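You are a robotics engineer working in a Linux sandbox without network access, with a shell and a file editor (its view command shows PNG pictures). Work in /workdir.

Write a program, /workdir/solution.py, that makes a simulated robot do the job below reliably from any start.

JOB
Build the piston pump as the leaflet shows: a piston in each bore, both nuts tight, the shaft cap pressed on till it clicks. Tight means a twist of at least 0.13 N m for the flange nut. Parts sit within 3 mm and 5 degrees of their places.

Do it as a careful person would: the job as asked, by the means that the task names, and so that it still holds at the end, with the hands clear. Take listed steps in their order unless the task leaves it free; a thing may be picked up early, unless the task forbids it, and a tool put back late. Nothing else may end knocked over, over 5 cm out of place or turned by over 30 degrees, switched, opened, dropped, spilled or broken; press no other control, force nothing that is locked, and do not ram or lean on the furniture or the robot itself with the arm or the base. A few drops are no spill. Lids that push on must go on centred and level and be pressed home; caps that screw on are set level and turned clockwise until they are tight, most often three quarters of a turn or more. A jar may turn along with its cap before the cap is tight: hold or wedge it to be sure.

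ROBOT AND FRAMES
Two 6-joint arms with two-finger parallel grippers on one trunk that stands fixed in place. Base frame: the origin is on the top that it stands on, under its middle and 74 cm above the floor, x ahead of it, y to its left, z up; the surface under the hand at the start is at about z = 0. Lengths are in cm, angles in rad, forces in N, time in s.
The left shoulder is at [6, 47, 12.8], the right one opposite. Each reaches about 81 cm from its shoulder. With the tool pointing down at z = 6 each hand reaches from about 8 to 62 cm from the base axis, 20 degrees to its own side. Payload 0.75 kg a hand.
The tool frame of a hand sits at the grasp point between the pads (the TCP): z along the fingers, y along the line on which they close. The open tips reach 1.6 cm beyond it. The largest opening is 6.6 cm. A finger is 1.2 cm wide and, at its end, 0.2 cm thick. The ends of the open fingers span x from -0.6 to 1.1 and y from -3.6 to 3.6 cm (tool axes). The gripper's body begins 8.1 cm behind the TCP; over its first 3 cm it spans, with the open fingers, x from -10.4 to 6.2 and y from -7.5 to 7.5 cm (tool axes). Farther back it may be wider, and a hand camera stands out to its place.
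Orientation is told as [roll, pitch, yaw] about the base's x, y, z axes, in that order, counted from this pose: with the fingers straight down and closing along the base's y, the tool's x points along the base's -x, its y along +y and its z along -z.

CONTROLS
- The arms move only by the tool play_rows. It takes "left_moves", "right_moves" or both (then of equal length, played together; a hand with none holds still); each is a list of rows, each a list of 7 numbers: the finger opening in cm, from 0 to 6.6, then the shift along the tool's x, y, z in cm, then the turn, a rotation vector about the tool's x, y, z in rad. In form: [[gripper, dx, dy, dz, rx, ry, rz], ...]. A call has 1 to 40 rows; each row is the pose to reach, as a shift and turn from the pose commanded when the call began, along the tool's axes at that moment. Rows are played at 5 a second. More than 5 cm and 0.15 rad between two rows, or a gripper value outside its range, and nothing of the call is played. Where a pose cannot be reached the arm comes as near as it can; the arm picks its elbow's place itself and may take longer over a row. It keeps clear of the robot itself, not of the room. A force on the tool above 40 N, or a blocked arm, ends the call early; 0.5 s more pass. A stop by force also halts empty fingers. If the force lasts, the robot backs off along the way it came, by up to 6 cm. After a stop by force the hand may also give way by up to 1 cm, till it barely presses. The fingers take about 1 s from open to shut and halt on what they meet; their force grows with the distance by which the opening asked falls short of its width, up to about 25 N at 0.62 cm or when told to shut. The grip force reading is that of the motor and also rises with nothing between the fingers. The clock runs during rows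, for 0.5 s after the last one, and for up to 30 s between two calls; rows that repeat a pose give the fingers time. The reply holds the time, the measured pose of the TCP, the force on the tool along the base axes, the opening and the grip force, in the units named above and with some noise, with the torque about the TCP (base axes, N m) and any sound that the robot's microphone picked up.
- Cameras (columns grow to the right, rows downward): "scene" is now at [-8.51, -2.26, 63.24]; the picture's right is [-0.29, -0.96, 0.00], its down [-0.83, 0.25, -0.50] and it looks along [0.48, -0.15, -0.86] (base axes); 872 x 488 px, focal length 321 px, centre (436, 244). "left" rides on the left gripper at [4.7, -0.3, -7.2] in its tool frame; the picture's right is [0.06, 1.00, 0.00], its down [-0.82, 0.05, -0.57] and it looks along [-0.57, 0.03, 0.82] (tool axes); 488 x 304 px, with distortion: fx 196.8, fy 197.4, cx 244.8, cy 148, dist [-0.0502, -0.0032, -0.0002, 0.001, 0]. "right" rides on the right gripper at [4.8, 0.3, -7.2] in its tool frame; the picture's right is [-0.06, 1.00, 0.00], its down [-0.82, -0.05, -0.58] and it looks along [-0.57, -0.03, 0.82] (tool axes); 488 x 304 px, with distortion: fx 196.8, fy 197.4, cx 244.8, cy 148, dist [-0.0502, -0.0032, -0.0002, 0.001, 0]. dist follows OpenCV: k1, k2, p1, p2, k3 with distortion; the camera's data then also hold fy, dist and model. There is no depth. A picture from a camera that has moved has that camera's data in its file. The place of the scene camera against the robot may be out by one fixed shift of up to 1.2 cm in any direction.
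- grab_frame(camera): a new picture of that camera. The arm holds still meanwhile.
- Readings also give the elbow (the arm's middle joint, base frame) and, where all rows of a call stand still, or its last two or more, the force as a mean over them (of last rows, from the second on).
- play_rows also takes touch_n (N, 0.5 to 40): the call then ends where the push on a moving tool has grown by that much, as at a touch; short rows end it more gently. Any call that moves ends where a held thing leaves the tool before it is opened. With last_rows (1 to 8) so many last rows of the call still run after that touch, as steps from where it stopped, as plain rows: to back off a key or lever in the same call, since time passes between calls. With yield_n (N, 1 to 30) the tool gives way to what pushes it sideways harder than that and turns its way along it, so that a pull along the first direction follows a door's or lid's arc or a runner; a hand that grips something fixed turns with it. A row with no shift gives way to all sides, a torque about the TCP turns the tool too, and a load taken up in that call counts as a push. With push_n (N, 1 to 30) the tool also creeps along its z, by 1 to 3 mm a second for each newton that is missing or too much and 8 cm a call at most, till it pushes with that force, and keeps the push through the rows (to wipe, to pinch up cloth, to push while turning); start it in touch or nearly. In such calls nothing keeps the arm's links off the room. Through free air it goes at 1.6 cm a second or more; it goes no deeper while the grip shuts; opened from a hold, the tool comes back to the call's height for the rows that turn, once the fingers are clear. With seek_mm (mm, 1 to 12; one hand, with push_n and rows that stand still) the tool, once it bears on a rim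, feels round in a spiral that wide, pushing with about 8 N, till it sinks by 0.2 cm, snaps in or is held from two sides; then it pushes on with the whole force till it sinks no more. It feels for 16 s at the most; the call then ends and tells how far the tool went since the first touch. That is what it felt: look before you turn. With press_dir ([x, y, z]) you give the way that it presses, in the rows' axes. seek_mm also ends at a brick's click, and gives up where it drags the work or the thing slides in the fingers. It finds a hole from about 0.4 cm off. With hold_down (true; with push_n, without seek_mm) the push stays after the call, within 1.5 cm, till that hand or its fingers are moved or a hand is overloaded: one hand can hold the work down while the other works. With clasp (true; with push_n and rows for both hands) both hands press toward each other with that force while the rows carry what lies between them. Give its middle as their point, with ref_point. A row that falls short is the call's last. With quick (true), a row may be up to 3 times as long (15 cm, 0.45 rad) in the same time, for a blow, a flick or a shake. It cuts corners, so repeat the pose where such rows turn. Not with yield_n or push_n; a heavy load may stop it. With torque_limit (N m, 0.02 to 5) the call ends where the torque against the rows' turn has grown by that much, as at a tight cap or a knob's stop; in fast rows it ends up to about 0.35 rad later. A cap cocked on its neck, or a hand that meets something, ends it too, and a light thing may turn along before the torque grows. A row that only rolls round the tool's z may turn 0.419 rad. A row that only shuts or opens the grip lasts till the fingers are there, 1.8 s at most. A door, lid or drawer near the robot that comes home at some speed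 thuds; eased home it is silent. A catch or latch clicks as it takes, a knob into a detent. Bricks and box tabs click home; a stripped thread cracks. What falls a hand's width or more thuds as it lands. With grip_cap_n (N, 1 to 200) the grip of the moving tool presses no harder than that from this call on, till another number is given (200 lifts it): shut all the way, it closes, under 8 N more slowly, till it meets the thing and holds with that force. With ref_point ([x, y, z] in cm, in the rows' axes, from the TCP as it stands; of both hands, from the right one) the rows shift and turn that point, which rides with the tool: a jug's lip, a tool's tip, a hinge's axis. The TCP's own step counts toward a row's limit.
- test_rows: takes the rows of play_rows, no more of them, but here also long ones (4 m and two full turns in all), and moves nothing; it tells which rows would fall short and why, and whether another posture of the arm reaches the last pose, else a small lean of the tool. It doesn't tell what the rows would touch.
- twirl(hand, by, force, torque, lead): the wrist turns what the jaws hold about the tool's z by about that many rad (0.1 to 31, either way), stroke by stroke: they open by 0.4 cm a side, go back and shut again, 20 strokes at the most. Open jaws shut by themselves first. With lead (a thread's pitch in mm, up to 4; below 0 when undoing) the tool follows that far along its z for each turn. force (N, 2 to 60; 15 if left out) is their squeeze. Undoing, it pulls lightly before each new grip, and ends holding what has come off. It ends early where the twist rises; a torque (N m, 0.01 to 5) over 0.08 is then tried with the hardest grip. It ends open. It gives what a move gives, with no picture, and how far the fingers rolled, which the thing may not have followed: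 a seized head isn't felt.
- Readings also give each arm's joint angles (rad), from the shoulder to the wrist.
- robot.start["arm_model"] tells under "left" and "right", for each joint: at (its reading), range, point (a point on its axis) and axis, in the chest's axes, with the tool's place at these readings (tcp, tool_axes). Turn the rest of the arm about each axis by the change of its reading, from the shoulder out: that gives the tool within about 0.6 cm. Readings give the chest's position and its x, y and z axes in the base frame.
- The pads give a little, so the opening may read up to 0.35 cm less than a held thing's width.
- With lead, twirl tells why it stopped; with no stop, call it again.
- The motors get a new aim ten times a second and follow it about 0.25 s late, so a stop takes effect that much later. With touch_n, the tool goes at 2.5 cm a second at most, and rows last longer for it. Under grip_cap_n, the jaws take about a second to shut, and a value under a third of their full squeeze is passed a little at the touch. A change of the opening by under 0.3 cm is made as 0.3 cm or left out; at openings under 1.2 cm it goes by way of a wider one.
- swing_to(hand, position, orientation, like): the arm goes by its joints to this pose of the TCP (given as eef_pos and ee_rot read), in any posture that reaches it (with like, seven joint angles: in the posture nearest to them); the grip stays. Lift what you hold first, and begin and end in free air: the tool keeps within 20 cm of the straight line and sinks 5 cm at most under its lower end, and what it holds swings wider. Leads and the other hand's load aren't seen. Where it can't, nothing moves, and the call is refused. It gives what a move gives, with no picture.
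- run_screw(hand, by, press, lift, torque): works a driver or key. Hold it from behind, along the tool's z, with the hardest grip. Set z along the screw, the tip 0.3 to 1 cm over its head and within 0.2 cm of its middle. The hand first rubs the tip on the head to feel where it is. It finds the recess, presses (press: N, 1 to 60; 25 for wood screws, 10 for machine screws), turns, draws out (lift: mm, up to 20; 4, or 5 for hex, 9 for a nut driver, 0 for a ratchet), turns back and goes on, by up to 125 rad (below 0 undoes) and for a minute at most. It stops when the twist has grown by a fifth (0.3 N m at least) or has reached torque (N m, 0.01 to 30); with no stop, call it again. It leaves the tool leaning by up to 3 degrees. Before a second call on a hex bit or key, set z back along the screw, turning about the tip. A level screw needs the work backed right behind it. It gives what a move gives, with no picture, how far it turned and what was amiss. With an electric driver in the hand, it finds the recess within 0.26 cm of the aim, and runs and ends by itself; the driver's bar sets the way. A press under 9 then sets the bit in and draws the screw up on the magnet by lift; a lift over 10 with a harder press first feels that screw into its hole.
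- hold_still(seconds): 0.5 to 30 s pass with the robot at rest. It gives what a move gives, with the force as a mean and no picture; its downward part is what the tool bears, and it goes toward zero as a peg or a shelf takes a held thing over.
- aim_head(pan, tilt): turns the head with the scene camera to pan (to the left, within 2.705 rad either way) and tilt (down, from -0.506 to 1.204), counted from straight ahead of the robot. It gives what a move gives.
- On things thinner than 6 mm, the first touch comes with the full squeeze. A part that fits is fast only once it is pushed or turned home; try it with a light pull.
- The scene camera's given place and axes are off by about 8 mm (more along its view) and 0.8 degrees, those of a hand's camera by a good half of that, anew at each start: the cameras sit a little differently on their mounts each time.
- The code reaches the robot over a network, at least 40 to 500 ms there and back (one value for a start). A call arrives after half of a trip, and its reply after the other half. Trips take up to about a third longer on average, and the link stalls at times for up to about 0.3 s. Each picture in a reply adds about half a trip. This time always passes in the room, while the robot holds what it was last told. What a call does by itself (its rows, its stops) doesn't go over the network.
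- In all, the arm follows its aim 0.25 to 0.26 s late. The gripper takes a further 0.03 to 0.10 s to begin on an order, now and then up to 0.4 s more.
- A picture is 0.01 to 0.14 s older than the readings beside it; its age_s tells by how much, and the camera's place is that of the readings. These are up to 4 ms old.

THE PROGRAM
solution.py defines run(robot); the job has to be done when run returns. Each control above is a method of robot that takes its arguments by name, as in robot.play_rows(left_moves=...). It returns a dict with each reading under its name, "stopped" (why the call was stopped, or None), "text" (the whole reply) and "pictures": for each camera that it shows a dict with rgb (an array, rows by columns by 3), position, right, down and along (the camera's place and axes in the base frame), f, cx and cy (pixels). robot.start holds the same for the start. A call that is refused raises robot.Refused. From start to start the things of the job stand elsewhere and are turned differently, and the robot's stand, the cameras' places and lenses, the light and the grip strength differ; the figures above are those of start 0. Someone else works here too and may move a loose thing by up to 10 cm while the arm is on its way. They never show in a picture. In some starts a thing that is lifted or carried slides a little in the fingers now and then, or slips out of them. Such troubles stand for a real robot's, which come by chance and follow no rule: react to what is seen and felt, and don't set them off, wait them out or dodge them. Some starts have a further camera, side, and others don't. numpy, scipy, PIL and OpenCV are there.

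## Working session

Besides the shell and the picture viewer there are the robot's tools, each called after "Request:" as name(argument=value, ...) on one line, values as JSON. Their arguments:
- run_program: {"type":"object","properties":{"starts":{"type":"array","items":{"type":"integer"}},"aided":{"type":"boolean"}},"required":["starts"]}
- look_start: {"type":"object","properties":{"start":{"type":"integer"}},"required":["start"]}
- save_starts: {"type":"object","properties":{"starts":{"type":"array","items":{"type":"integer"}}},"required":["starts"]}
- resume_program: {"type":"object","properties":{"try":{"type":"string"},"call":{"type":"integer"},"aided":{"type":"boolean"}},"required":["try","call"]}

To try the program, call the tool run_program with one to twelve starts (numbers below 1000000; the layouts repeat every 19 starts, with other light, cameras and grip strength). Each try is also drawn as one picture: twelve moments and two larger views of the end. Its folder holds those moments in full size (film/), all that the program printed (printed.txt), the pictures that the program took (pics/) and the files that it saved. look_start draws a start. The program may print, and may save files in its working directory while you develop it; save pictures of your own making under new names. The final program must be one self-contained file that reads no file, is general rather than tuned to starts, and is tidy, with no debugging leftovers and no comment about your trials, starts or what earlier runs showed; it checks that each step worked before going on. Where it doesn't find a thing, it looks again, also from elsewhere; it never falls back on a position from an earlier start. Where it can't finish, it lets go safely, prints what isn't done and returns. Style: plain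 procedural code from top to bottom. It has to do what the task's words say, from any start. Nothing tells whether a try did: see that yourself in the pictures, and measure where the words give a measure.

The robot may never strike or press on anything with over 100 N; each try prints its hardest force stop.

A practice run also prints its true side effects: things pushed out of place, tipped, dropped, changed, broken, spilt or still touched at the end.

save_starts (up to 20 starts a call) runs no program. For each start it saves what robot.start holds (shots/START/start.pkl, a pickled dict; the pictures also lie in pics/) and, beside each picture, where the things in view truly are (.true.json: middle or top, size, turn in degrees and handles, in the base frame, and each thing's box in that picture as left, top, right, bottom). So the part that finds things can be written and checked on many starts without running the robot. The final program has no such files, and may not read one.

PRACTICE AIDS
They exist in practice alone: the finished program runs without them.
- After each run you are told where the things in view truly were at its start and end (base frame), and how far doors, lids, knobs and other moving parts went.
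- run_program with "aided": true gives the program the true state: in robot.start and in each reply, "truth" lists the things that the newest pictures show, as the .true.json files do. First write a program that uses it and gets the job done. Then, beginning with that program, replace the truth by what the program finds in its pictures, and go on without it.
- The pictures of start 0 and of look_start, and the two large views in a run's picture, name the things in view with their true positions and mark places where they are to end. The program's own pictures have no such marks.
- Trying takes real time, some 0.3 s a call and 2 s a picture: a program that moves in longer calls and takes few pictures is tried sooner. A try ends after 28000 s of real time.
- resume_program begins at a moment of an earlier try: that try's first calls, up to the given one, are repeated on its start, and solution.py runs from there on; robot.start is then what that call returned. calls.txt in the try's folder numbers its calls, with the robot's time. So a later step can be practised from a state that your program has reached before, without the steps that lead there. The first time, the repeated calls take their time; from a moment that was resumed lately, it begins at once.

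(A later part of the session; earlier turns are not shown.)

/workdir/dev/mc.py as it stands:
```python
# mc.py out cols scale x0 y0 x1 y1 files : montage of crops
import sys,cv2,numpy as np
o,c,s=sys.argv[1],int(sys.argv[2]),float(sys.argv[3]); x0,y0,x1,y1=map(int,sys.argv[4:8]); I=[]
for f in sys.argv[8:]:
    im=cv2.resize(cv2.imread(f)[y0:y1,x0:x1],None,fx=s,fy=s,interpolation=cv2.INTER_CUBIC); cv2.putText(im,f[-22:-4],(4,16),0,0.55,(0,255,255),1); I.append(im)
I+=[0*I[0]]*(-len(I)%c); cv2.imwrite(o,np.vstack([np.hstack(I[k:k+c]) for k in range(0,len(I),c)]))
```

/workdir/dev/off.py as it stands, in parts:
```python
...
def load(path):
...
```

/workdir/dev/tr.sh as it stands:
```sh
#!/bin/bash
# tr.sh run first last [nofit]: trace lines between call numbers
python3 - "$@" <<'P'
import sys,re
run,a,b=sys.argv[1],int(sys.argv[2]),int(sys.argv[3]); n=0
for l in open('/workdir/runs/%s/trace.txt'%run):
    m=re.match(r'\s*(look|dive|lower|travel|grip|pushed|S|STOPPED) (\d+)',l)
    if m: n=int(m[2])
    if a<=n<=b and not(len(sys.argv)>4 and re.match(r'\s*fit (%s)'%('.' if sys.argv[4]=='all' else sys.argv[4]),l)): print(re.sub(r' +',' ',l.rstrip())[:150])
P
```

View /tmp/m.jpg

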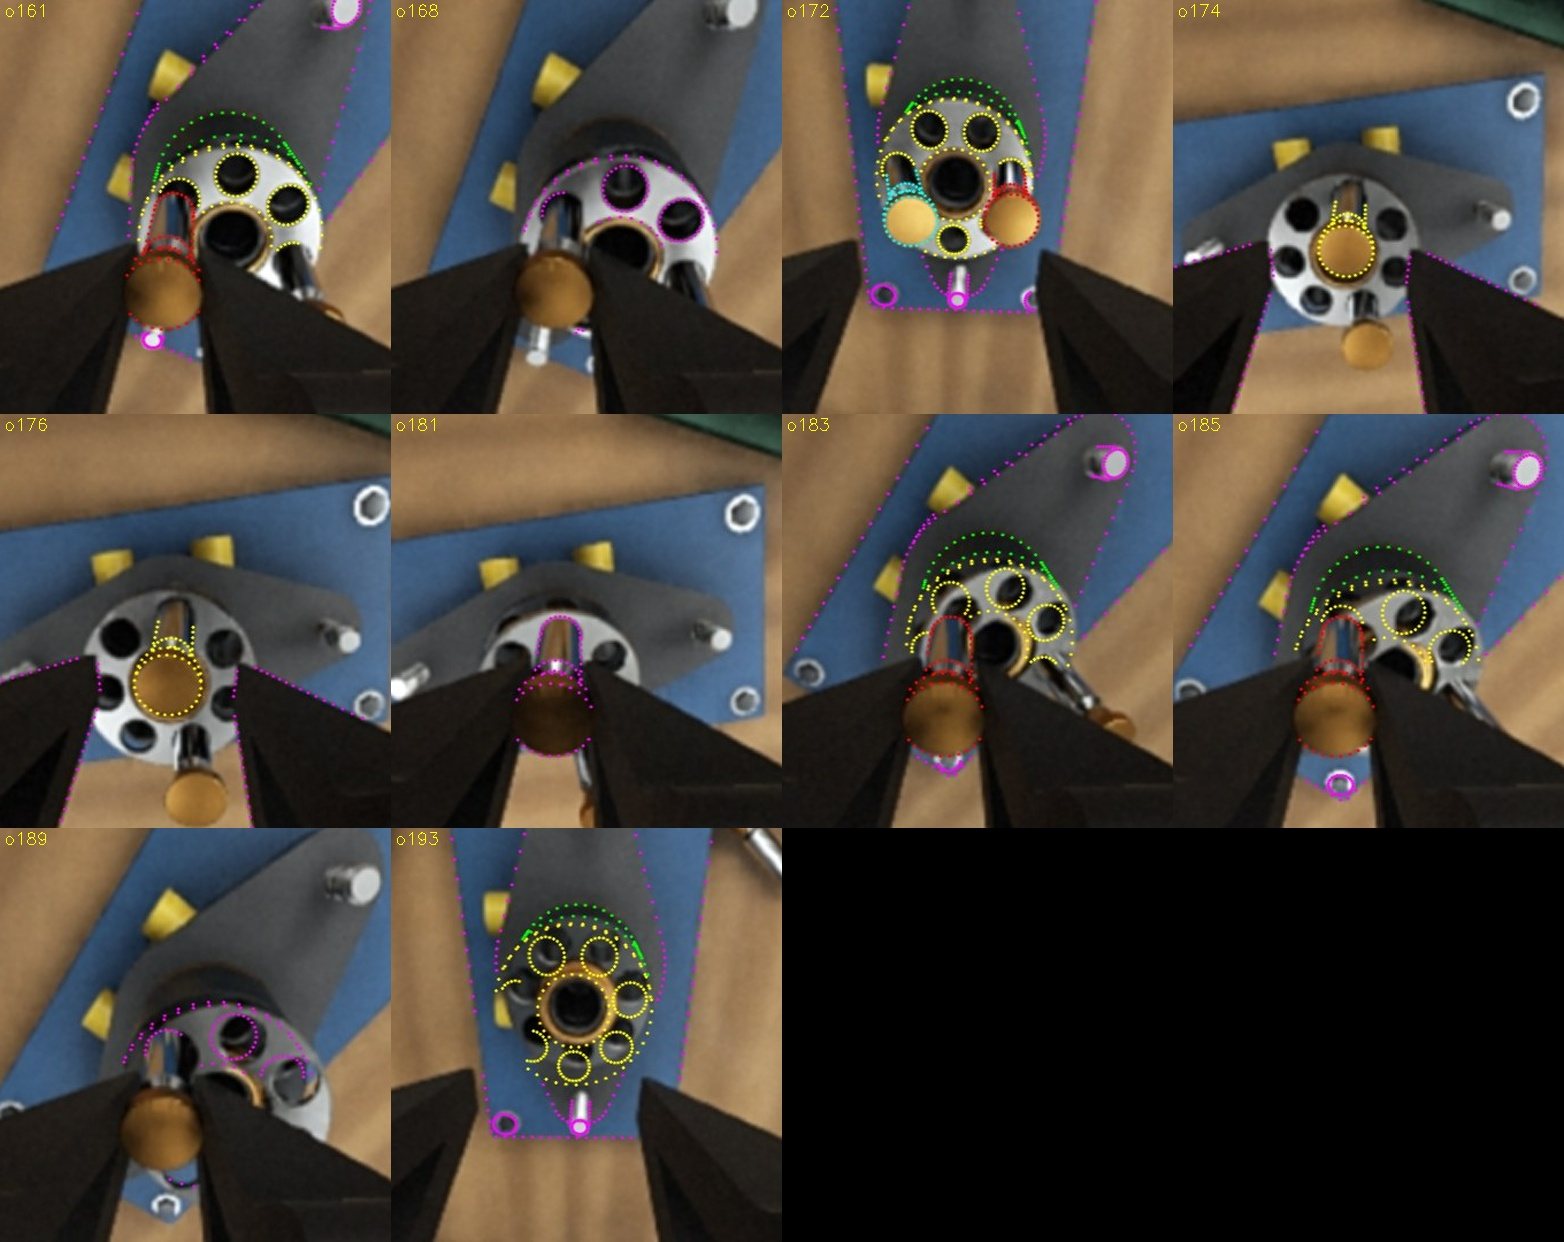

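```bash
cd /workdir/dev; cat > /tmp/a8.py <<'E'
import glob,re,numpy as np
for f in sorted(glob.glob('/workdir/runs/0[678]*_start*/trace.txt')):
    L=open(f).read().split('\n')
    a=[k for k,l in enumerate(L) if l.startswith('STEP 4')]
    if not a: continue
    b=[k for k,l in enumerate(L) if l.startswith('STEP 5') or 'FAIL' in l]; S=L[a[0]:b[0] if b else None]
    out=[];last=''
    for l in S:
        m=re.match(r'\s*onseat piston (\d) (\w+) ?(\[.*\])?',l)
        if m:
            v=[float(x) for x in m[3][1:-1].split()] if m[3] else None
            out.append('%s:%s'%(m[1],'%.1f/%.2f'%(v[2],np.hypot(v[3],v[4])) if v else 'none'))
        if l.startswith('TAKE'): out.append('T'+l.split()[2])
        if l.strip().startswith('tilt'): last=l.split()[1]
        if l.strip().startswith('rests'): out.append('(%s)'%last); last=''
        if 'pressed' in l: out.append('P'+l.split()[1][:4])
        if 'MISHAP' in l: out.append('M')
    print(f.split('/')[3][1:].replace('_start',' ').ljust(7),'OK ' if b and L[b[0]].startswith('STEP') else 'BAD',' '.join(out)[:150])
E
python3 /tmp/a8.py
```

```text
60 20   OK  T1 (0.055) T4 (0.036) 1:3.8/0.06 4:3.8/0.03 1:none M 1:-0.5/0.01 1:none M 1:-0.5/0.01 1:-0.2/0.02 4:-0.0/0.01 1:2.0/0.04 4:-0.3/0.01 PFals 1:-0.2/0.02
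60 22   BAD T1 M
60 24   OK  T1 (0.037) T4 (0.032) 1:3.5/0.01 4:3.8/0.02 1:-0.1/0.02 4:-0.1/0.00 PTrue
60 25   OK  T1 (0.032) T4 (0.043) 1:3.9/0.04 4:3.9/0.04 1:-0.4/0.02 4:-0.1/0.01 PTrue
60 26   OK  T1 (0.032) T4 (0.034) 1:3.6/0.02 4:4.0/0.03 1:0.0/0.01 4:-0.5/0.01 PTrue
60 27   OK  T1 (0.049) T4 (0.049) 1:3.5/0.01 4:3.9/0.06 1:0.1/0.02 4:-0.2/0.00 PTrue
60 37   OK  T1 (0.017) T4 (0.043) 1:3.6/0.02 4:3.9/0.03 1:-0.3/0.00 4:-0.2/0.01 PTrue
61 38   OK  T1 (0.018) T4 (0.008) 1:3.4/0.01 4:3.6/0.03 1:-0.0/0.02 4:-0.0/0.01 P0.00
61 40   OK  T1 (0.036) T4 (0.036) 1:3.8/0.06 4:3.7/0.02 1:0.0/0.01 4:-0.0/0.01 P-0.0
61 41   OK  T1 (0.134) T4 (0.032) 1:3.9/0.09 4:3.9/0.04 1:-0.0/0.00 4:-0.0/0.02 P0.05
61 42   OK  T1 (0.049) T4 (0.034) 1:3.6/0.02 4:3.6/0.04 1:-0.0/0.01 4:-0.0/0.01 P0.05
61 44   OK  T1 (0.050) T4 (0.007) 1:3.9/0.06 4:3.9/0.04 1:-0.0/0.02 4:-0.0/0.00 P0.01
61 45   OK  T1 (0.055) T4 (0.005) 1:3.6/0.03 4:3.9/0.06 1:-0.0/0.01 4:-0.0/0.00 P0.01
61 47   OK  T1 (0.041) T4 (0.050) 1:3.6/0.01 4:3.9/0.05 1:-0.0/0.01 4:-0.0/0.01 P0.08
61 48   OK  T1 (0.033) T4 (-0.000) 1:3.6/0.01 4:4.0/0.02 1:-0.0/0.02 4:-0.0/0.01 P0.02
61 49   OK  T1 (0.039) T4 M T4 (0.031) 1:3.5/0.02 4:3.6/0.02 1:-0.0/0.01 4:-0.0/0.01 P0.05
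61 50   OK  T1 (0.056) T4 (0.032) 1:3.8/0.05 4:3.8/0.01 1:-0.0/0.02 4:-0.0/0.01 P0.08
61 51   OK  T1 (0.032) T4 (0.045) 1:3.7/0.01 4:3.9/0.08 1:-0.0/0.00 4:-0.0/0.01 P0.02
61 52   OK  T1 (0.040) T4 (0.048) 1:3.6/0.01 4:3.8/0.06 1:-0.0/0.01 4:-0.0/0.01 P0.04
66 39   OK  T1 (0.040) T4 (0.041) 1:3.5/0.01 4:3.6/0.01 1:-0.0/0.02 4:-0.0/0.01 P0.06
66 43   OK  T1 (0.033) T4 (0.008) 1:3.5/0.04 4:3.7/0.03 1:-0.0/0.01 4:-0.0/0.01 P0.01
66 46   OK  T1 (0.057) T4 (0.022) 1:3.6/0.02 4:3.7/0.03 1:-0.0/0.03 4:-0.0/0.01 P0.04
66 53   OK  T1 (0.036) T4 (0.019) 1:3.6/0.02 4:3.9/0.01 1:-0.0/0.01 4:-0.0/0.01 P0.02
66 54   OK  T1 (0.034) T4 (0.029) 1:3.6/0.01 4:3.6/0.01 1:-0.0/0.00 4:-0.0/0.01 P0.08
66 55   OK  T1 (0.073) T4 (0.043) 1:3.7/0.01 4:4.1/0.02 1:0.0/0.01 4:-0.0/0.01 P0.06
66 56   OK  T1 (0.020) T4 (0.030) 1:3.9/0.07 4:3.7/0.01 1:-0.0/0.02 4:-0.0/0.03 P0.06
66 57   OK  T1 (0.002) T4 (0.013) 1:3.8/0.04 4:3.8/0.05 1:-0.0/0.01 4:-0.0/0.01 P0.02
66 61   OK  T1 (0.011) T4 (0.032) 1:3.6/0.03 4:3.6/0.02 1:-0.0/0.02 4:-0.0/0.02 P0.00
66 63   OK  T1 (0.042) T4 (0.038) 1:4.0/0.06 4:4.0/0.06 1:-0.0/0.00 4:-0.0/0.01 P0.07
66 68   OK  T1 (0.065) T4 (0.030) 1:3.8/0.06 4:3.6/0.01 1:-0.0/0.01 4:-0.0/0.01 P0.02
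66 71   OK  T1 (0.038) T4 (0.038) 1:4.0/0.01 4:3.8/0.04 1:-0.0/0.00 4:-0.0/0.00 P0.22
67 78   OK  T1 (0.053) T4 (0.021) 1:3.8/0.03 4:3.8/0.02 1:-0.0/0.02 4:-0.0/0.01 P0.01
67 79   OK  T1 (0.042) T4 (0.032) 1:3.7/0.03 4:4.0/0.03 1:-0.0/0.01 4:-0.0/0.00 P0.05
67 82   OK  T1 (0.041) T4 (0.043) 1:4.0/0.03 4:4.0/0.06 1:-0.0/0.01 4:-0.0/0.01 P-0.0
67 83   OK  T1 (0.034) T4 (0.024) 1:3.2/0.04 4:4.0/0.04 1:-0.0/0.02 4:-0.0/0.01 P0.01
67 84   OK  T1 (0.040) T4 (0.036) 1:3.7/0.04 4:3.7/0.01 1:0.0/0.01 4:-0.0/0.01 P0.02
67 85   OK  T1 (0.061) T4 (0.039) 1:3.8/0.04 4:3.8/0.01 1:-0.0/0.01 4:-0.0/0.01 P0.03
67 86   BAD T1 (0.030) T4 (0.032) 1:3.5/0.00 4:none M 4:none 4:none M M M M M M M M M M
67 88   OK  T1 (0.049) T4 (0.023) 1:3.5/0.01 4:3.8/0.04 1:-0.0/0.00 4:-0.0/0.01 P-0.0
67 89   OK  T1 (0.056) T4 (0.011) 1:3.9/0.02 4:3.7/0.01 1:-0.0/0.01 4:-0.0/0.01 P-0.0
67 90   OK  T1 (0.052) T4 (0.046) 1:3.6/0.04 4:4.0/0.03 1:-0.0/0.01 4:-0.0/0.00 P0.14
67 94   OK  T1 (0.016) T4 (-0.001) 1:3.9/0.02 4:3.6/0.01 1:-0.0/0.00 4:-0.0/0.02 P-0.0
68 86   BAD 4:none 4:none T4 M T4 M T4 () T4 (0.040) 1:3.6/0.02 4:3.9/0.04 1:-0.0/0.01 4:-0.0/0.01 P0.02
72 100  OK  T1 (0.032) T4 (0.033) 1:3.5/0.03 4:3.9/0.04 1:0.0/0.02 4:-0.0/0.01 P0.05
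72 101  OK  T1 (0.064) T4 (0.033) 1:4.0/0.09 4:3.9/0.04 1:-0.0/0.01 4:-0.0/0.01 P0.10
72 104  OK  T1 (0.040) T4 (0.035) 1:3.9/0.05 4:3.9/0.04 1:-0.0/0.01 4:-0.0/0.00 P0.06
72 105  OK  T1 (0.039) T4 (0.012) 1:3.9/0.04 4:3.9/0.11 1:0.0/0.02 4:-0.0/0.01 P0.02
72 106  OK  T1 (0.048) T4 (0.044) 1:3.6/0.01 4:3.8/0.04 1:-0.0/0.01 4:-0.0/0.01 P0.05
72 110  OK  T1 (0.033) T4 (0.019) 1:3.9/0.01 4:3.6/0.01 1:-0.0/0.01 4:-0.0/0.02 P0.02
72 111  OK  T1 (0.037) T4 (0.017) 1:3.9/0.02 4:3.5/0.01 1:-0.0/0.00 4:-0.0/0.01 P0.01
72 112  OK  T1 (0.035) T4 (0.043) 1:3.8/0.02 4:4.0/0.05 1:-0.0/0.00 4:-0.0/0.01 P0.05
72 113  OK  T1 (0.016) T4 (0.006) 1:3.6/0.03 4:3.9/0.02 1:-0.0/0.01 4:-0.0/0.01 P0.00
72 95   OK  T1 (0.037) T4 (0.039) 1:3.6/0.02 4:4.0/0.02 1:0.0/0.02 4:-0.0/0.01 P0.01
72 96   OK  T1 (0.040) T4 (0.030) 1:3.6/0.01 4:3.9/0.05 1:-0.0/0.01 4:-0.0/0.02 P0.13
72 99   OK  T1 (0.042) T4 (0.033) 1:3.7/0.04 4:3.6/0.02 1:-0.0/0.01 4:-0.0/0.01 P0.00
74 102  OK  T1 (0.091) T4 (0.037) 1:4.0/0.07 4:4.1/0.02 1:0.0/0.00 4:-0.0/0.01 P0.15
74 103  OK  T1 (0.047) T4 (-0.004) 1:3.6/0.04 4:3.9/0.02 1:0.0/0.04 4:0.0/0.01 P0.01
74 107  OK  T1 (0.033) T4 (0.020) 1:3.6/0.01 4:3.7/0.01 1:-0.0/0.00 4:-0.0/0.00 P0.01
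74 108  OK  T1 (0.045) T4 (0.048) 1:3.6/0.01 4:3.7/0.02 1:-0.0/0.01 4:-0.0/0.01 P0.06
74 109  OK  T1 (0.057) T4 (0.058) 1:3.6/0.02 4:3.7/0.02 1:-0.0/0.01 4:-0.0/0.00 P0.12
74 76   OK  T1 (0.033) T4 (0.038) 1:3.8/0.04 4:3.9/0.01 1:-0.0/0.01 4:-0.0/0.00 P0.06
74 81   OK  T1 (0.037) T4 (0.023) 1:3.5/0.03 4:3.7/0.01 1:-0.0/0.02 4:-0.0/0.00 P0.02
74 87   OK  T1 (0.033) T4 (0.030) 1:3.6/0.01 4:3.6/0.02 1:-0.0/0.01 4:-0.0/0.02 P0.02
74 91   OK  T1 (0.042) T4 (0.003) 1:4.0/0.04 4:none M 4:none 4:none T4 M T4 () T4 M M T4 () T4 (0.035) 1:3.9/0.03 4:4.0/0.02 1:-0.0/0.01 4:-0.0/0.01 P0.14
74 92   OK  T1 (0.042) T4 (0.012) 1:3.9/0.04 4:3.6/0.00 1:-0.0/0.01 4:-0.0/0.01 P0.09
74 97   OK  T1 (0.033) T4 (0.024) 1:3.7/0.05 4:3.9/0.02 1:-0.0/0.01 4:-0.0/0.01 P0.02
74 98   OK  T1 (0.053) T4 (0.007) 1:3.9/0.09 4:3.9/0.03 1:-0.0/0.01 4:-0.0/0.01 P0.02
75 114  OK  T1 (0.035) T4 (0.039) 1:3.6/0.04 4:3.8/0.05 1:-0.0/0.02 4:-0.0/0.01 P0.01
75 115  OK  T1 (0.056) T4 (0.024) 1:3.8/0.07 4:3.9/0.05 1:-0.0/0.01 4:-0.0/0.01 P0.06
75 116  OK  T1 (0.085) T4 (0.003) 1:3.5/0.02 4:3.9/0.04 1:-0.0/0.03 4:-0.0/0.01 P0.01
75 117  OK  T1 (0.053) T4 (0.039) 1:3.6/0.02 4:4.1/0.05 1:-0.0/0.01 4:-0.0/0.01 P0.07
75 118  OK  T1 (0.039) T4 (0.040) 1:3.9/0.04 4:3.7/0.03 1:-0.0/0.01 4:-0.0/0.01 P0.05
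75 119  OK  T1 (0.025) T4 (0.020) 1:3.5/0.03 4:3.8/0.01 1:-0.0/0.02 4:-0.0/0.01 P0.02
75 120  OK  T1 (0.046) T4 (0.010) 1:4.0/0.06 4:3.9/0.04 1:-0.0/0.00 4:-0.0/0.01 P0.02
75 121  OK  T1 (0.038) T4 (0.023) 1:3.7/0.01 4:3.7/0.06 1:-0.0/0.01 4:-0.0/0.01 P0.01
75 122  OK  T1 (0.054) T4 (0.011) 1:3.6/0.03 4:3.6/0.04 1:-0.0/0.01 4:-0.0/0.00 P-0.0
75 123  OK  T1 (0.029) T4 (0.040) 1:3.9/0.02 4:3.6/0.01 1:-0.0/0.02 4:-0.0/0.01 P-0.0
75 124  OK  T1 (0.030) T4 (0.034) 1:3.5/0.02 4:3.7/0.03 1:-0.0/0.00 4:-0.0/0.01 P-0.0
75 125  OK  T1 (0.039) T4 (0.039) 1:3.6/0.01 4:3.8/0.03 1:-0.0/0.01 4:-0.0/0.01 P0.06
76 126  OK  T1 (0.036) T4 (0.038) 1:3.8/0.02 4:3.9/0.01 1:-0.0/0.02 4:-0.0/0.00 P0.07
76 127  OK  T1 (0.043) T4 (0.043) 1:3.6/0.02 4:3.6/0.01 1:-0.0/0.01 4:-0.0/0.01 P0.01
76 128  OK  T1 (0.041) T4 (0.052) 1:3.8/0.03 4:3.9/0.04 1:-0.0/0.01 4:-0.0/0.00 P0.11
76 129  OK  T1 (0.057) T4 (0.038) 1:3.6/0.02 4:3.9/0.06 1:-0.0/0.01 4:-0.0/0.01 P0.11
76 130  OK  T1 (0.035) T4 (0.016) 1:3.7/0.02 4:3.5/0.01 1:-0.0/0.00 4:0.0/0.00 P0.11
76 131  OK  T1 (0.050) T4 (0.032) 1:3.9/0.06 4:4.0/0.04 1:-0.0/0.00 4:-0.0/0.01 P0.15
76 132  OK  T1 (0.043) T4 (0.016) 1:3.6/0.03 4:3.9/0.04 1:-0.0/0.02 4:-0.0/0.01 P-2.3
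76 133  OK  T1 (0.039) T4 (0.019) 1:3.5/0.03 4:3.7/0.01 1:-0.0/0.03 4:-0.0/0.01 P-0.0
76 137  OK  T1 (0.017) T4 (0.034) 1:3.6/0.02 4:3.8/0.15 1:-0.0/0.02 4:-0.0/0.03 P0.05
76 77   OK  T1 (0.035) T4 (0.057) 1:3.6/0.02 4:3.9/0.04 1:-0.0/0.03 4:-0.0/0.01 P0.00
76 93   OK  T1 (0.040) T4 (0.041) 1:3.6/0.01 4:4.0/0.02 1:-0.0/0.01 4:-0.0/0.01 P0.02
80 120  OK  T1 (0.033) T4 (0.033) 1:3.9/0.07 4:3.9/0.04 1:-0.0/0.00 4:-0.0/0.01 P0.01
80 121  OK  T1 (0.060) T4 (0.014) 1:3.9/0.02 4:4.1/0.05 1:-0.0/0.01 4:-0.0/0.01 P0.04
80 124  OK  T1 (0.040) T4 (0.020) 1:3.5/0.04 4:3.7/0.02 1:-0.0/0.02 4:-0.0/0.01 P-0.0
80 131  OK  T1 (0.060) T4 (0.036) 1:3.9/0.01 4:4.0/0.05 1:-0.0/0.02 4:-0.0/0.01 P0.15
84 140  OK  T1 (0.044) T4 (0.032) 1:3.7/0.01 4:4.0/0.06 1:0.0/0.01 4:-0.0/0.01 P0.20
84 141  OK  T1 (0.033) T4 (0.034) 1:3.6/0.02 4:3.8/0.04 1:-0.0/0.02 4:-0.0/0.01 P-0.0
84 142  OK  T1 (0.033) T4 (0.035) 1:3.9/0.02 4:3.8/0.00 1:-0.0/0.00 4:-0.0/0.01 P0.00
84 143  BAD T1 (0.012) T4 (0.030) 1:3.9/0.05 4:3.6/0.22 Pinf T4 (0.172) 1:none M 1:none 1:none T1 M T1 M T1 M T1 M T1 M T1 M T1 M T1 M T1 M T1 M T1 M T1 M T1 M T1
84 144  OK  T1 (0.034) T4 (0.003) 1:3.6/0.01 4:3.5/0.01 1:-0.0/0.01 4:-0.0/0.00 P0.00
84 145  OK  T1 (0.047) T4 (0.021) 1:3.8/0.03 4:3.9/0.04 1:-0.0/0.00 4:-0.0/0.01 P-0.0
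84 146  OK  T1 (0.036) T4 (0.037) 1:3.7/0.00 4:4.0/0.01 1:0.0/0.00 4:-0.0/0.01 P0.02
84 147  OK  T1 (0.038) T4 (0.039) 1:3.7/0.04 4:3.9/0.02 1:-0.0/0.01 4:-0.0/0.01 P0.09
84 148  OK  T1 (0.061) T4 (0.008) 1:3.9/0.07 4:3.9/0.01 1:-0.0/0.01 4:-0.0/0.01 P0.11
84 149  OK  T1 (0.041) T4 (0.029) 1:3.9/0.01 4:3.9/0.05 1:-0.0/0.01 4:-0.0/0.01 P0.05
84 150  OK  T1 (0.052) T4 (0.019) 1:4.0/0.05 4:4.0/0.01 1:-0.0/0.00 4:-0.0/0.01 P0.04
84 151  OK  T1 (0.042) T4 (0.015) 1:3.8/0.05 4:3.6/0.01 1:-0.0/0.01 4:-0.0/0.02 P-0.0
```

```bash
cd /workdir/dev; ./tr.sh 084_start143 193 460 all | grep -v "^ *dive\|lower\|look \|LOOK AT\|onseat\|TEXT" | cut -c1-140 | head -150
```

```text
!! MISHAP piston 1 ['press_in', 'press', 'check_seats']
== checkpoint mishap193 call 193 t 302.2 cpu 22
 grip 194 4.75 -> width 4.75 force 0.0
 slide 195 [28.94 3.92 23.71]
 travel 196 left [29.55 6.85 18.69] miss [-0.15 -0.01 0.03] t 308.0
 travel 198 left [28.15 4.97 18.69] miss [ 0.05 -0.03 -0.08] t 311.0
 travel 200 left [26.51 11.88 24. ] miss [-0.06 -0.07 0. ] t 313.9
 travel 202 left [35.91 11.12 8.68] miss [-0.22 0. -0.11] t 317.5
 travel 204 left [37.84 8.81 8.68] miss [ 0.03 -0.12 -0.2 ] t 321.8
!! FOUND piston 1 None [39.44 7.24 0.66 -1.82 0.68 1.93]
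TAKE piston 1 left tilt 1.60 [39.44 7.24 0.66]
 travel 206 left [39.15 7.58 14.1 ] miss [-0.03 -0.11 -0.04] t 324.8
 grip 211 0 -> width 0.97 force 26.7
 slide 212 [39.36 8.09 5.6 ]
 hold True [ 0.55 -0.01 -1.3 2.24 -0. -2.2 ]
!! MISHAP piston 1 [] [39.68 7.73 4.29]
== checkpoint mishap213 call 213 t 333.5 cpu 25
 travel 214 left [26. 30. 5.76] miss [-0.21 -0.07 -0.07] t 338.7
 pushed 220 left -0.22 [ 0.1 0.8 -2.2]
 grip 222 2.17 -> width 2.15 force 0.1
 slide 223 [26.28 30.03 5.55]
 travel 224 left [18.76 36.23 24. ] miss [ 0.05 0.11 -0.01] t 354.2
 travel 226 left [21.79 33.53 8.68] miss [ 0.09 0.01 -0.09] t 357.2
 travel 228 left [21.13 31. 8.68] miss [ 0.09 -0.01 0.01] t 361.5
!! FOUND piston 1 None [26.13 30.08 0.68 -1.77 0.72 1.91]
TAKE piston 1 left tilt 1.60 [26.13 30.08 0.68]
 travel 230 left [22.98 32.57 14.09] miss [ 0.13 -0.11 0.07] t 364.9
 grip 235 0 -> width 1.43 force 27.0
 slide 236 [22.87 32.54 6.23]
 hold True [ 4.14 -0.04 -1.4 2.17 -0.17 -2.13]
!! MISHAP piston 1 [] [26.03 30.04 4.54]
== checkpoint mishap237 call 237 t 373.5 cpu 29
 travel 238 left [20. 33. 8.4] miss [ 0.01 0.15 -0.02] t 377.6
 pushed 244 left -0.27 [-0.3 0.5 -2.7]
 grip 246 2.63 -> width 2.62 force 0.0
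 slide 247 [20.21 32.94 8.05]
 travel 248 left [17.13 35.89 24. ] miss [-0.06 -0.11 0.01] t 392.2
 travel 250 left [18.1 35.14 8.68] miss [-0.08 -0.05 -0.29] t 395.2
 travel 252 left [17.27 32.67 8.68] miss [ 0.12 -0.06 -0.01] t 399.4
!! FOUND piston 1 None [21.82 31.26 0.65 -1.69 0.8 1.85]
TAKE piston 1 left tilt 1.60 [21.82 31.26 0.65]
 travel 254 left [18.96 34.07 14.09] miss [ 0.08 -0.14 -0.03] t 402.9
 grip 259 0 -> width 1.41 force 26.8
 slide 260 [19.05 34.19 6.14]
 hold True [ 4.1 -0.16 -1.41 2.18 -0.21 -2.13]
!! MISHAP piston 1 [] [21.8 31.32 4.44]
== checkpoint mishap261 call 261 t 411.6 cpu 33
 travel 262 left [20. 33. 8.37] miss [-0.12 0.11 -0. ] t 415.9
 pushed 268 left -0.07 [-0.5 1.3 -0.7]
 grip 270 2.61 -> width 2.6 force 0.0
 slide 271 [20.23 32.99 8.19]
 travel 272 left [17.1 35.89 24. ] miss [ 0.01 -0.03 -0.08] t 430.6
 travel 274 left [18.2 35.23 8.68] miss [-0.09 0. -0.2 ] t 433.8
 travel 276 left [17.38 32.75 8.68] miss [ 0.08 -0.04 0.1 ] t 438.1
!! FOUND piston 1 None [21.8 31.35 0.57 -1.66 0.81 1.83]
TAKE piston 1 left tilt 1.60 [21.8 31.35 0.57]
 travel 278 left [19.04 34.23 14.09] miss [ 0.03 -0.13 0.01] t 441.6
 grip 283 0 -> width 1.41 force 27.1
 slide 284 [19.02 34.32 5.86]
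 hold True [ 4.18 -0.1 -1.14 2.2 -0.19 -2.12]
!! MISHAP piston 1 [] [21.74 31.33 4.35]
== checkpoint mishap285 call 285 t 450.2 cpu 38
 travel 286 left [20. 36. 8.25] miss [-0.13 0.06 0.02] t 454.2
 pushed 292 left -0.15 [-0.8 -0.1 -1.5]
 grip 294 2.61 -> width 2.6 force 0.0
 slide 295 [20.05 36.03 8.03]
 travel 296 left [16.83 38.42 24. ] miss [ 0.02 -0.19 0.04] t 469.0
 travel 298 left [19.91 36.16 9.88] miss [-0.14 -0.01 -0.08] t 472.1
 travel 300 left [19.91 36.16 9.88] miss [ 0.06 -0.05 -0.07] t 476.3
!! FOUND piston 1 None [22.15 34.41 0.62 -1.77 0.63 1.87]
TAKE piston 1 left tilt 1.30 [22.15 34.41 0.62]
 travel 302 left [21.54 34.9 14.17] miss [-0.05 -0.04 -0.05] t 479.8
 grip 319 0 -> width 0.7 force 27.2
!! MISHAP piston 1 ['stand_up', 'bring_out', 'take'] [22.15 34.41 0.66]
== checkpoint mishap319 call 319 t 505.3 cpu 42
 grip 320 1.9 -> width 1.92 force 0.0
 slide 321 [21.43 34.83 7.36]
 travel 323 left [17.42 38.1 24. ] miss [0.01 0.01 0.23] t 511.3
 travel 325 left [17.27 38.19 11.68] miss [ 0.15 0.05 -0.14] t 514.2
 travel 327 left [19.64 36.35 11.68] miss [ 0.02 0.05 -0.03] t 518.4
!! FOUND piston 1 None [22.16 34.38 0.56 -1.76 0.72 1.91]
TAKE piston 1 left tilt 1.90 [22.16 34.38 0.56]
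 travel 329 left [19.3 36.69 13.87] miss [-0.03 0.01 -0.02] t 522.1
 grip 334 0 -> width 1.43 force 27.0
 slide 335 [19.14 36.6 5.73]
 hold True [ 3.93 -0.06 0.07 2.48 -0.2 -1.79]
!! MISHAP piston 1 [] [22.01 34.24 4.35]
== checkpoint mishap336 call 336 t 530.6 cpu 44
 travel 337 left [17. 36. 7.33] miss [-0. 0.16 -0.01] t 534.0
 pushed 343 left -0.14 [-0.3 -1.1 -1.4]
 grip 345 2.63 -> width 2.62 force 0.0
 slide 346 [17.1 35.78 7.01]
 travel 347 left [16.77 36.09 24. ] miss [ 0.02 -0.1 -0.07] t 548.9
 travel 349 left [17.28 36. 11.68] miss [ 0.15 0.06 -0.09] t 551.7
 travel 351 left [17.28 36. 11.68] miss [-0.17 0.16 -0. ] t 555.7
!! FOUND piston 1 None [19.35 33.92 0.6 -1.71 0.78 1.86]
TAKE piston 1 left tilt 1.90 [19.35 33.92 0.6 ]
 travel 353 left [16.68 36.44 13.88] miss [-0.05 -0.04 -0.06] t 559.2
 grip 358 0 -> width 1.43 force 26.9
 slide 359 [16.63 36.23 5.84]
 hold True [ 3.95 -0.09 -0.05 2.48 -0.21 -1.8 ]
!! MISHAP piston 1 [] [19.21 33.64 4.36]
== checkpoint mishap360 call 360 t 568.1 cpu 48
 travel 361 left [17. 36. 7.42] miss [-0.09 0.08 -0.05] t 571.7
 pushed 367 left -0.17 [ 0.1 0.3 -1.7]
 grip 369 2.63 -> width 2.62 force 0.0
 slide 370 [17.09 35.88 7.26]
 travel 371 left [16.83 36.12 24. ] miss [ 0.18 -0.06 -0. ] t 586.5
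 travel 373 left [17.24 35.99 11.68] miss [ 0.1 0.11 -0.04] t 589.4
 travel 375 left [17.24 35.99 11.68] miss [ 0.08 0.03 -0.06] t 593.4
!! FOUND piston 1 None [19.27 33.93 0.61 -1.72 0.7 1.8 ]
TAKE piston 1 left tilt 1.60 [19.27 33.93 0.61]
 travel 377 left [18.97 34.22 14.1 ] miss [ 0.15 -0.03 0.01] t 596.7
 grip 383 0 -> width 0.97 force 26.9
 slide 384 [18.84 34.21 5.8 ]
 hold True [ 0.55 -0.01 -1.32 2.26 0. -2.17]
!! MISHAP piston 1 [] [19.15 33.86 4.46]
== checkpoint mishap385 call 385 t 608.0 cpu 52
 travel 386 left [23. 36. 5.79] miss [ 0. 0.06 -0.02] t 612.5
 pushed 392 left -0.21 [-0.3 1. -2.1]
 grip 394 2.17 -> width 2.17 force 0.1
 slide 395 [23.08 35.97 5.57]
 travel 396 left [17.49 39.66 24. ] miss [ 0.04 -0.03 -0.07] t 627.8
 travel 398 left [24.76 20.53 8.68] miss [ 0.13 0.18 -0.07] t 631.9
 travel 400 left [23.49 18.25 8.68] miss [0.14 0.02 0.02] t 636.3
!! FOUND piston 1 None [26.47 16. 0.62 -1.22 1.2 1.35]
TAKE piston 1 left tilt 1.60 [26.47 16. 0.62]
 travel 402 left [26.38 18.04 14.1 ] miss [ 0.07 -0.01 0.04] t 641.0
 grip 407 0 -> width 0.97 force 26.8
 slide 408 [26.21 18.12 5.95]
 hold True [ 2.16 -0.03 -1.45 2.24 -0. -2.2 ]
!! MISHAP piston 1 [] [26.23 16.02 4.4 ]
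== checkpoint mishap409 call 409 t 649.7 cpu 57
 travel 410 left [35. 18. 7.02] miss [-0.04 0.11 -0.15] t 655.3
 pushed 416 left -0.18 [ 0.5 -1. -1.8]
 grip 418 2.15 -> width 2.15 force 0.2
 slide 419 [35.04 17.85 6.77]
 travel 420 left [28.97 23.91 24. ] miss [ 0.07 0.15 -0.08] t 670.7
 travel 422 left [30.76 20.03 8.68] miss [ 0.06 0.11 -0.03] t 673.9
 travel 424 left [29.8 17.61 8.68] miss [0.15 0.02 0.02] t 678.4
!! FOUND piston 1 None [34.82 16.22 0.7 -1.78 0.72 1.91]
TAKE piston 1 left tilt 0.70 [34.82 16.22 0.7 ]
 travel 426 left [23.42 24.78 13.87] miss [ 0.21 0.15 -0.02] t 682.8
 travel 428 left [30.77 19.36 6.47] miss [-0.04 -0.12 0.15] t 685.3
!! STOPPED 434 stopped in row 16 (left hand): the force on the tool passed its limit at 47 N (the reading
!! STOPPED 435 stopped (left hand): the force on the tool passed its limit at 49 N (the readings are from
!! STOPPED 437 stopped (left hand): the force on the tool passed its limit at 64 N (the readings are from
!! STOPPED 439 stopped (left hand): the force on the tool passed its limit at 47 N (the readings are from
 grip 441 0 -> width 1.43 force 26.6
 slide 442 [30.87 19.5 6.24]
```

```bash
cd /workdir/dev; ./tr.sh 084_start143 424 470 all | cut -c1-140 | head -70; python3 - <<'E'
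import pickle
L=pickle.load(open('/workdir/runs/084_start143/log.pkl','rb'))
for n in range(428,456):
    m,k,r=L[n]
    if isinstance(r,dict) and 'left_eef_pos' in r: print(n,m,r['left_eef_pos'],r['left_ee_rot'],r['left_force'],r['left_wrist_torque'],r['left_width'])
E
cd /workdir/runs/084_start143; ls o42* o43* o44* o45*; python3 /workdir/dev/mc.py /tmp/m.jpg 3 0.5 0 0 1080 672 o425.jpg o427.jpg o430.jpg o44*.jpg
```

```text
 travel 424 left [29.8 17.61 8.68] miss [0.15 0.02 0.02] t 678.4
 look 425 left
!! FOUND piston 1 None [34.82 16.22 0.7 -1.78 0.72 1.91]
TAKE piston 1 left tilt 0.70 [34.82 16.22 0.7 ]
 travel 426 left [23.42 24.78 13.87] miss [ 0.21 0.15 -0.02] t 682.8
 look 427 left
 travel 428 left [30.77 19.36 6.47] miss [-0.04 -0.12 0.15] t 685.3
 dive 429 [-2.6 -0. -1.7] rot [-8. 0. -2.] n 3 trim [ 4. -3. 1. 4. -2. -3.]
 look 430 left
 dive 431 [4.7 0.6 7.9] rot [ 27. 12. -10.] n 4 trim [ 3. 2. 4. 4. -3. 0.]
 dive 432 [4. 1.1 8.6] rot [ 25. 13. -10.] n 5 trim [ 2. 8. 5. 5. -5. 2.]
 dive 433 [2.7 1.8 5. ] rot [15. 11. -6.] n 6 trim [ 1. 11. 6. 3. -8. 5.]
!! STOPPED 434 stopped in row 16 (left hand): the force on the tool passed its limit at 47 N (the reading
 dive 434 [-11.1 -3.9 46.3] rot [ 58. 425. 58.] n 6 trim [ 1. 11. 6. 3. -8. 5.]
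!! STOPPED 435 stopped (left hand): the force on the tool passed its limit at 49 N (the readings are from
 dive 436 [-0.2 5.7 2.3] rot [-7. 2. -8.] n 6 trim [ 1. 11. 6. 3. -8. 5.]
!! STOPPED 437 stopped (left hand): the force on the tool passed its limit at 64 N (the readings are from
 dive 438 [0.8 4.1 3.7] rot [-9. 27. 7.] n 6 trim [ 1. 11. 6. 3. -8. 5.]
!! STOPPED 439 stopped (left hand): the force on the tool passed its limit at 47 N (the readings are from
 dive 440 [-0.6 3.6 3.4] rot [-0. 16. -2.] n 6 trim [ 1. 11. 6. 3. -8. 5.]
 grip 441 0 -> width 1.43 force 26.6
 slide 442 [30.87 19.5 6.24]
 look 443 left
 hold True [ 2.02 0.27 -5.12 0.96 0. -2.8 ]
PUT piston 1 piston rack [-6. -2. 1.2 0. 0. -0.6]
!! REFUSED swing_to it found no way there; nothing moved
 travel 445 left [20.19 24.87 11.28] miss [-0.12 0.1 -0.22] t 737.1
 look 446 left
 hold True [ 1.8 -0.04 -5.68 0.84 -0.06 -2.91]
 dive 448 [-0.4 1.2 -0.1] rot [2. 1. 0.] n 1 trim [-6. 1. -1. -1. -0. -7.]
 look 449 left
 hold True [ 1.8 -0.05 -5.69 0.84 -0.06 -2.92]
 dive 450 [ 0.4 -0.2 -0.8] rot [-4. 1. -2.] n 2 trim [-3. -0. -1. -2. 2. -3.]
 dive 451 [-0.1 -0.5 1.4] rot [ 0. -1. 2.] n 2 trim [-3. -0. -1. -2. 2. -3.]
 lower 452 [17.96 25.83 8.2 ] lag [ 5.2 -3.1 7.1] [-2.5, -1.5, 19.3]
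 lower 453 [17.88 25.75 7.81] lag [ 5.6 -4.2 7.6] [-3.1, -1.8, 21.0]
!! STOPPED 454 stopped in row 6 (left hand): the held thing left the tool; the commanded pose is now the
!! MISHAP piston 1 ['lower', 'follow', 'send'] [17.06 25.58 0.96]
== checkpoint mishap454 call 454 t 751.2 cpu 63
 grip 455 1.2 -> width 1.2 force 0.0
 slide 456 [18.19 26.6 10.9 ]
 LOOK AT [17.06 25.58 0. ] 24 0
 travel 458 left [12.93 33.58 24. ] miss [ 0. -0.03 -0.12] t 760.3
 look 459 left
 LOOK AT [13.79 23.15 0.68] 8 0
 travel 460 left [12.86 26. 8.68] miss [-0.02 -0.07 -0.08] t 763.7
 look 461 left
 LOOK AT [13.79 23.15 0.68] 8 0.9
 travel 462 left [10.98 24.19 8.68] miss [ 0.04 -0.06 -0.05] t 768.0
 look 463 left
!! FOUND piston 1 None [16.26 23.68 1.97 -2.2 0.03 2.23]
TAKE piston 1 left tilt 0.70 [16.26 23.68 1.97]
 travel 464 left [ 2.73 24.01 13.85] miss [0.19 0.12 0.14] t 772.6
 look 465 left
 travel 466 left [11.08 23.78 7.38] miss [ 0.08 -0.03 0.04] t 774.9
 dive 467 [-0.7 0.3 -4.4] rot [-16. -0. 6.] n 3 trim [ 0. 6. 5. 2. -4. 3.]
 look 468 left
 dive 469 [-2.3 -0.5 -2. ] rot [-8. -1. 3.] n 4 trim [ 2. 4. 4. 3. -2. 4.]
 dive 470 [-0.6 -0.4 -1.7] rot [-5. -3. -0.] n 5 trim [ 2. 3. 4. 4. -0. 3.]
428 play_rows [28.23, 19.25, 5.98] [0.084, -0.801, -0.798] [0.9, -1.6, 1.5] [0.0, -0.07, 0.07] 3.0
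429 play_rows [27.94, 19.47, 3.62] [0.098, -0.794, -0.815] [-0.8, -0.1, -3.5] [-0.04, -0.04, 0.08] 3.0
431 play_rows [28.36, 19.29, 2.12] [0.085, -0.831, -0.798] [-0.3, 2.2, 5.5] [0.04, 0.64, -0.2] 2.96
432 play_rows [28.35, 19.36, 2.19] [0.087, -0.831, -0.799] [0.0, 1.7, 9.5] [0.07, 0.82, -0.12] 2.94
433 play_rows [28.32, 19.5, 1.84] [0.096, -0.822, -0.81] [-0.2, 3.6, 9.8] [-0.02, 0.98, -0.43] 3.0
434 play_rows [26.62, 19.81, 5.36] [0.649, -1.091, -1.342] [-1.2, -0.7, 2.8] [0.05, -0.04, -0.09] 3.0
435 swing_to [28.26, 21.94, 1.91] [-0.012, -0.644, -0.436] [1.7, -1.3, 0.5] [-0.02, 0.07, -0.02] 2.68
436 play_rows [28.45, 19.85, 1.62] [0.108, -0.801, -0.818] [0.7, 8.2, 8.2] [-0.23, 0.74, -0.72] 2.93
437 swing_to [27.79, 20.64, 1.92] [0.082, -0.658, -0.762] [1.4, 0.6, 0.9] [-0.02, 0.1, -0.08] 2.98
438 play_rows [28.37, 19.68, 1.72] [0.135, -0.817, -0.853] [1.3, 9.2, 10.8] [-0.21, 0.9, -0.89] 2.94
439 swing_to [27.77, 20.39, 1.82] [0.133, -0.679, -0.825] [0.7, 2.6, 4.0] [-0.17, 0.26, -0.26] 2.98
440 play_rows [28.25, 19.76, 1.7] [0.115, -0.815, -0.829] [-1.5, 9.3, 9.2] [-0.2, 0.85, -0.77] 2.96
441 play_rows [28.22, 19.67, 1.6] [0.106, -0.808, -0.831] [-2.2, 7.7, 5.1] [-0.11, 0.03, -0.29] 1.43
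442 play_rows [28.22, 19.43, 5.75] [0.103, -0.824, -0.834] [-0.6, -0.2, -3.5] [-0.02, -0.09, 0.1] 1.43
445 play_rows [19.44, 25.92, 10.56] [-0.067, 0.58, 0.365] [1.1, -1.0, 3.0] [0.12, 0.12, -0.09] 1.43
447 swing_to [19.39, 25.96, 10.43] [-0.066, 0.579, 0.366] [3.5, -2.3, -0.4] [-0.04, -0.02, 0.03] 1.43
448 play_rows [17.24, 27.67, 8.82] [-0.005, 0.498, 0.754] [0.2, -0.4, 2.9] [0.08, 0.09, -0.05] 1.43
450 play_rows [17.15, 27.55, 8.23] [0.002, 0.495, 0.763] [0.6, 0.4, 2.5] [0.07, 0.07, -0.05] 1.43
451 play_rows [17.09, 27.62, 7.54] [0.0, 0.499, 0.756] [0.7, 0.9, 7.6] [0.11, 0.15, -0.08] 1.43
452 play_rows [17.09, 27.07, 7.41] [-0.014, 0.517, 0.759] [-2.5, -1.5, 19.3] [-0.03, 0.38, -0.12] 1.43
453 play_rows [17.0, 26.99, 7.03] [-0.026, 0.517, 0.75] [-3.1, -1.8, 21.0] [-0.12, 0.39, -0.11] 1.43
454 play_rows [17.23, 27.91, 5.97] [-0.005, 0.499, 0.747] [-0.3, -0.5, 0.7] [0.08, -0.01, -0.01] 0.0
455 play_rows [17.26, 27.9, 5.95] [-0.002, 0.498, 0.755] [0.7, 1.0, 0.0] [0.01, 0.13, -0.02] 1.2
o421.jpg
o423.jpg
o425.jpg
o427.jpg
o430.jpg
o443.jpg
o446.jpg
o449.jpg
o459.jpg
```

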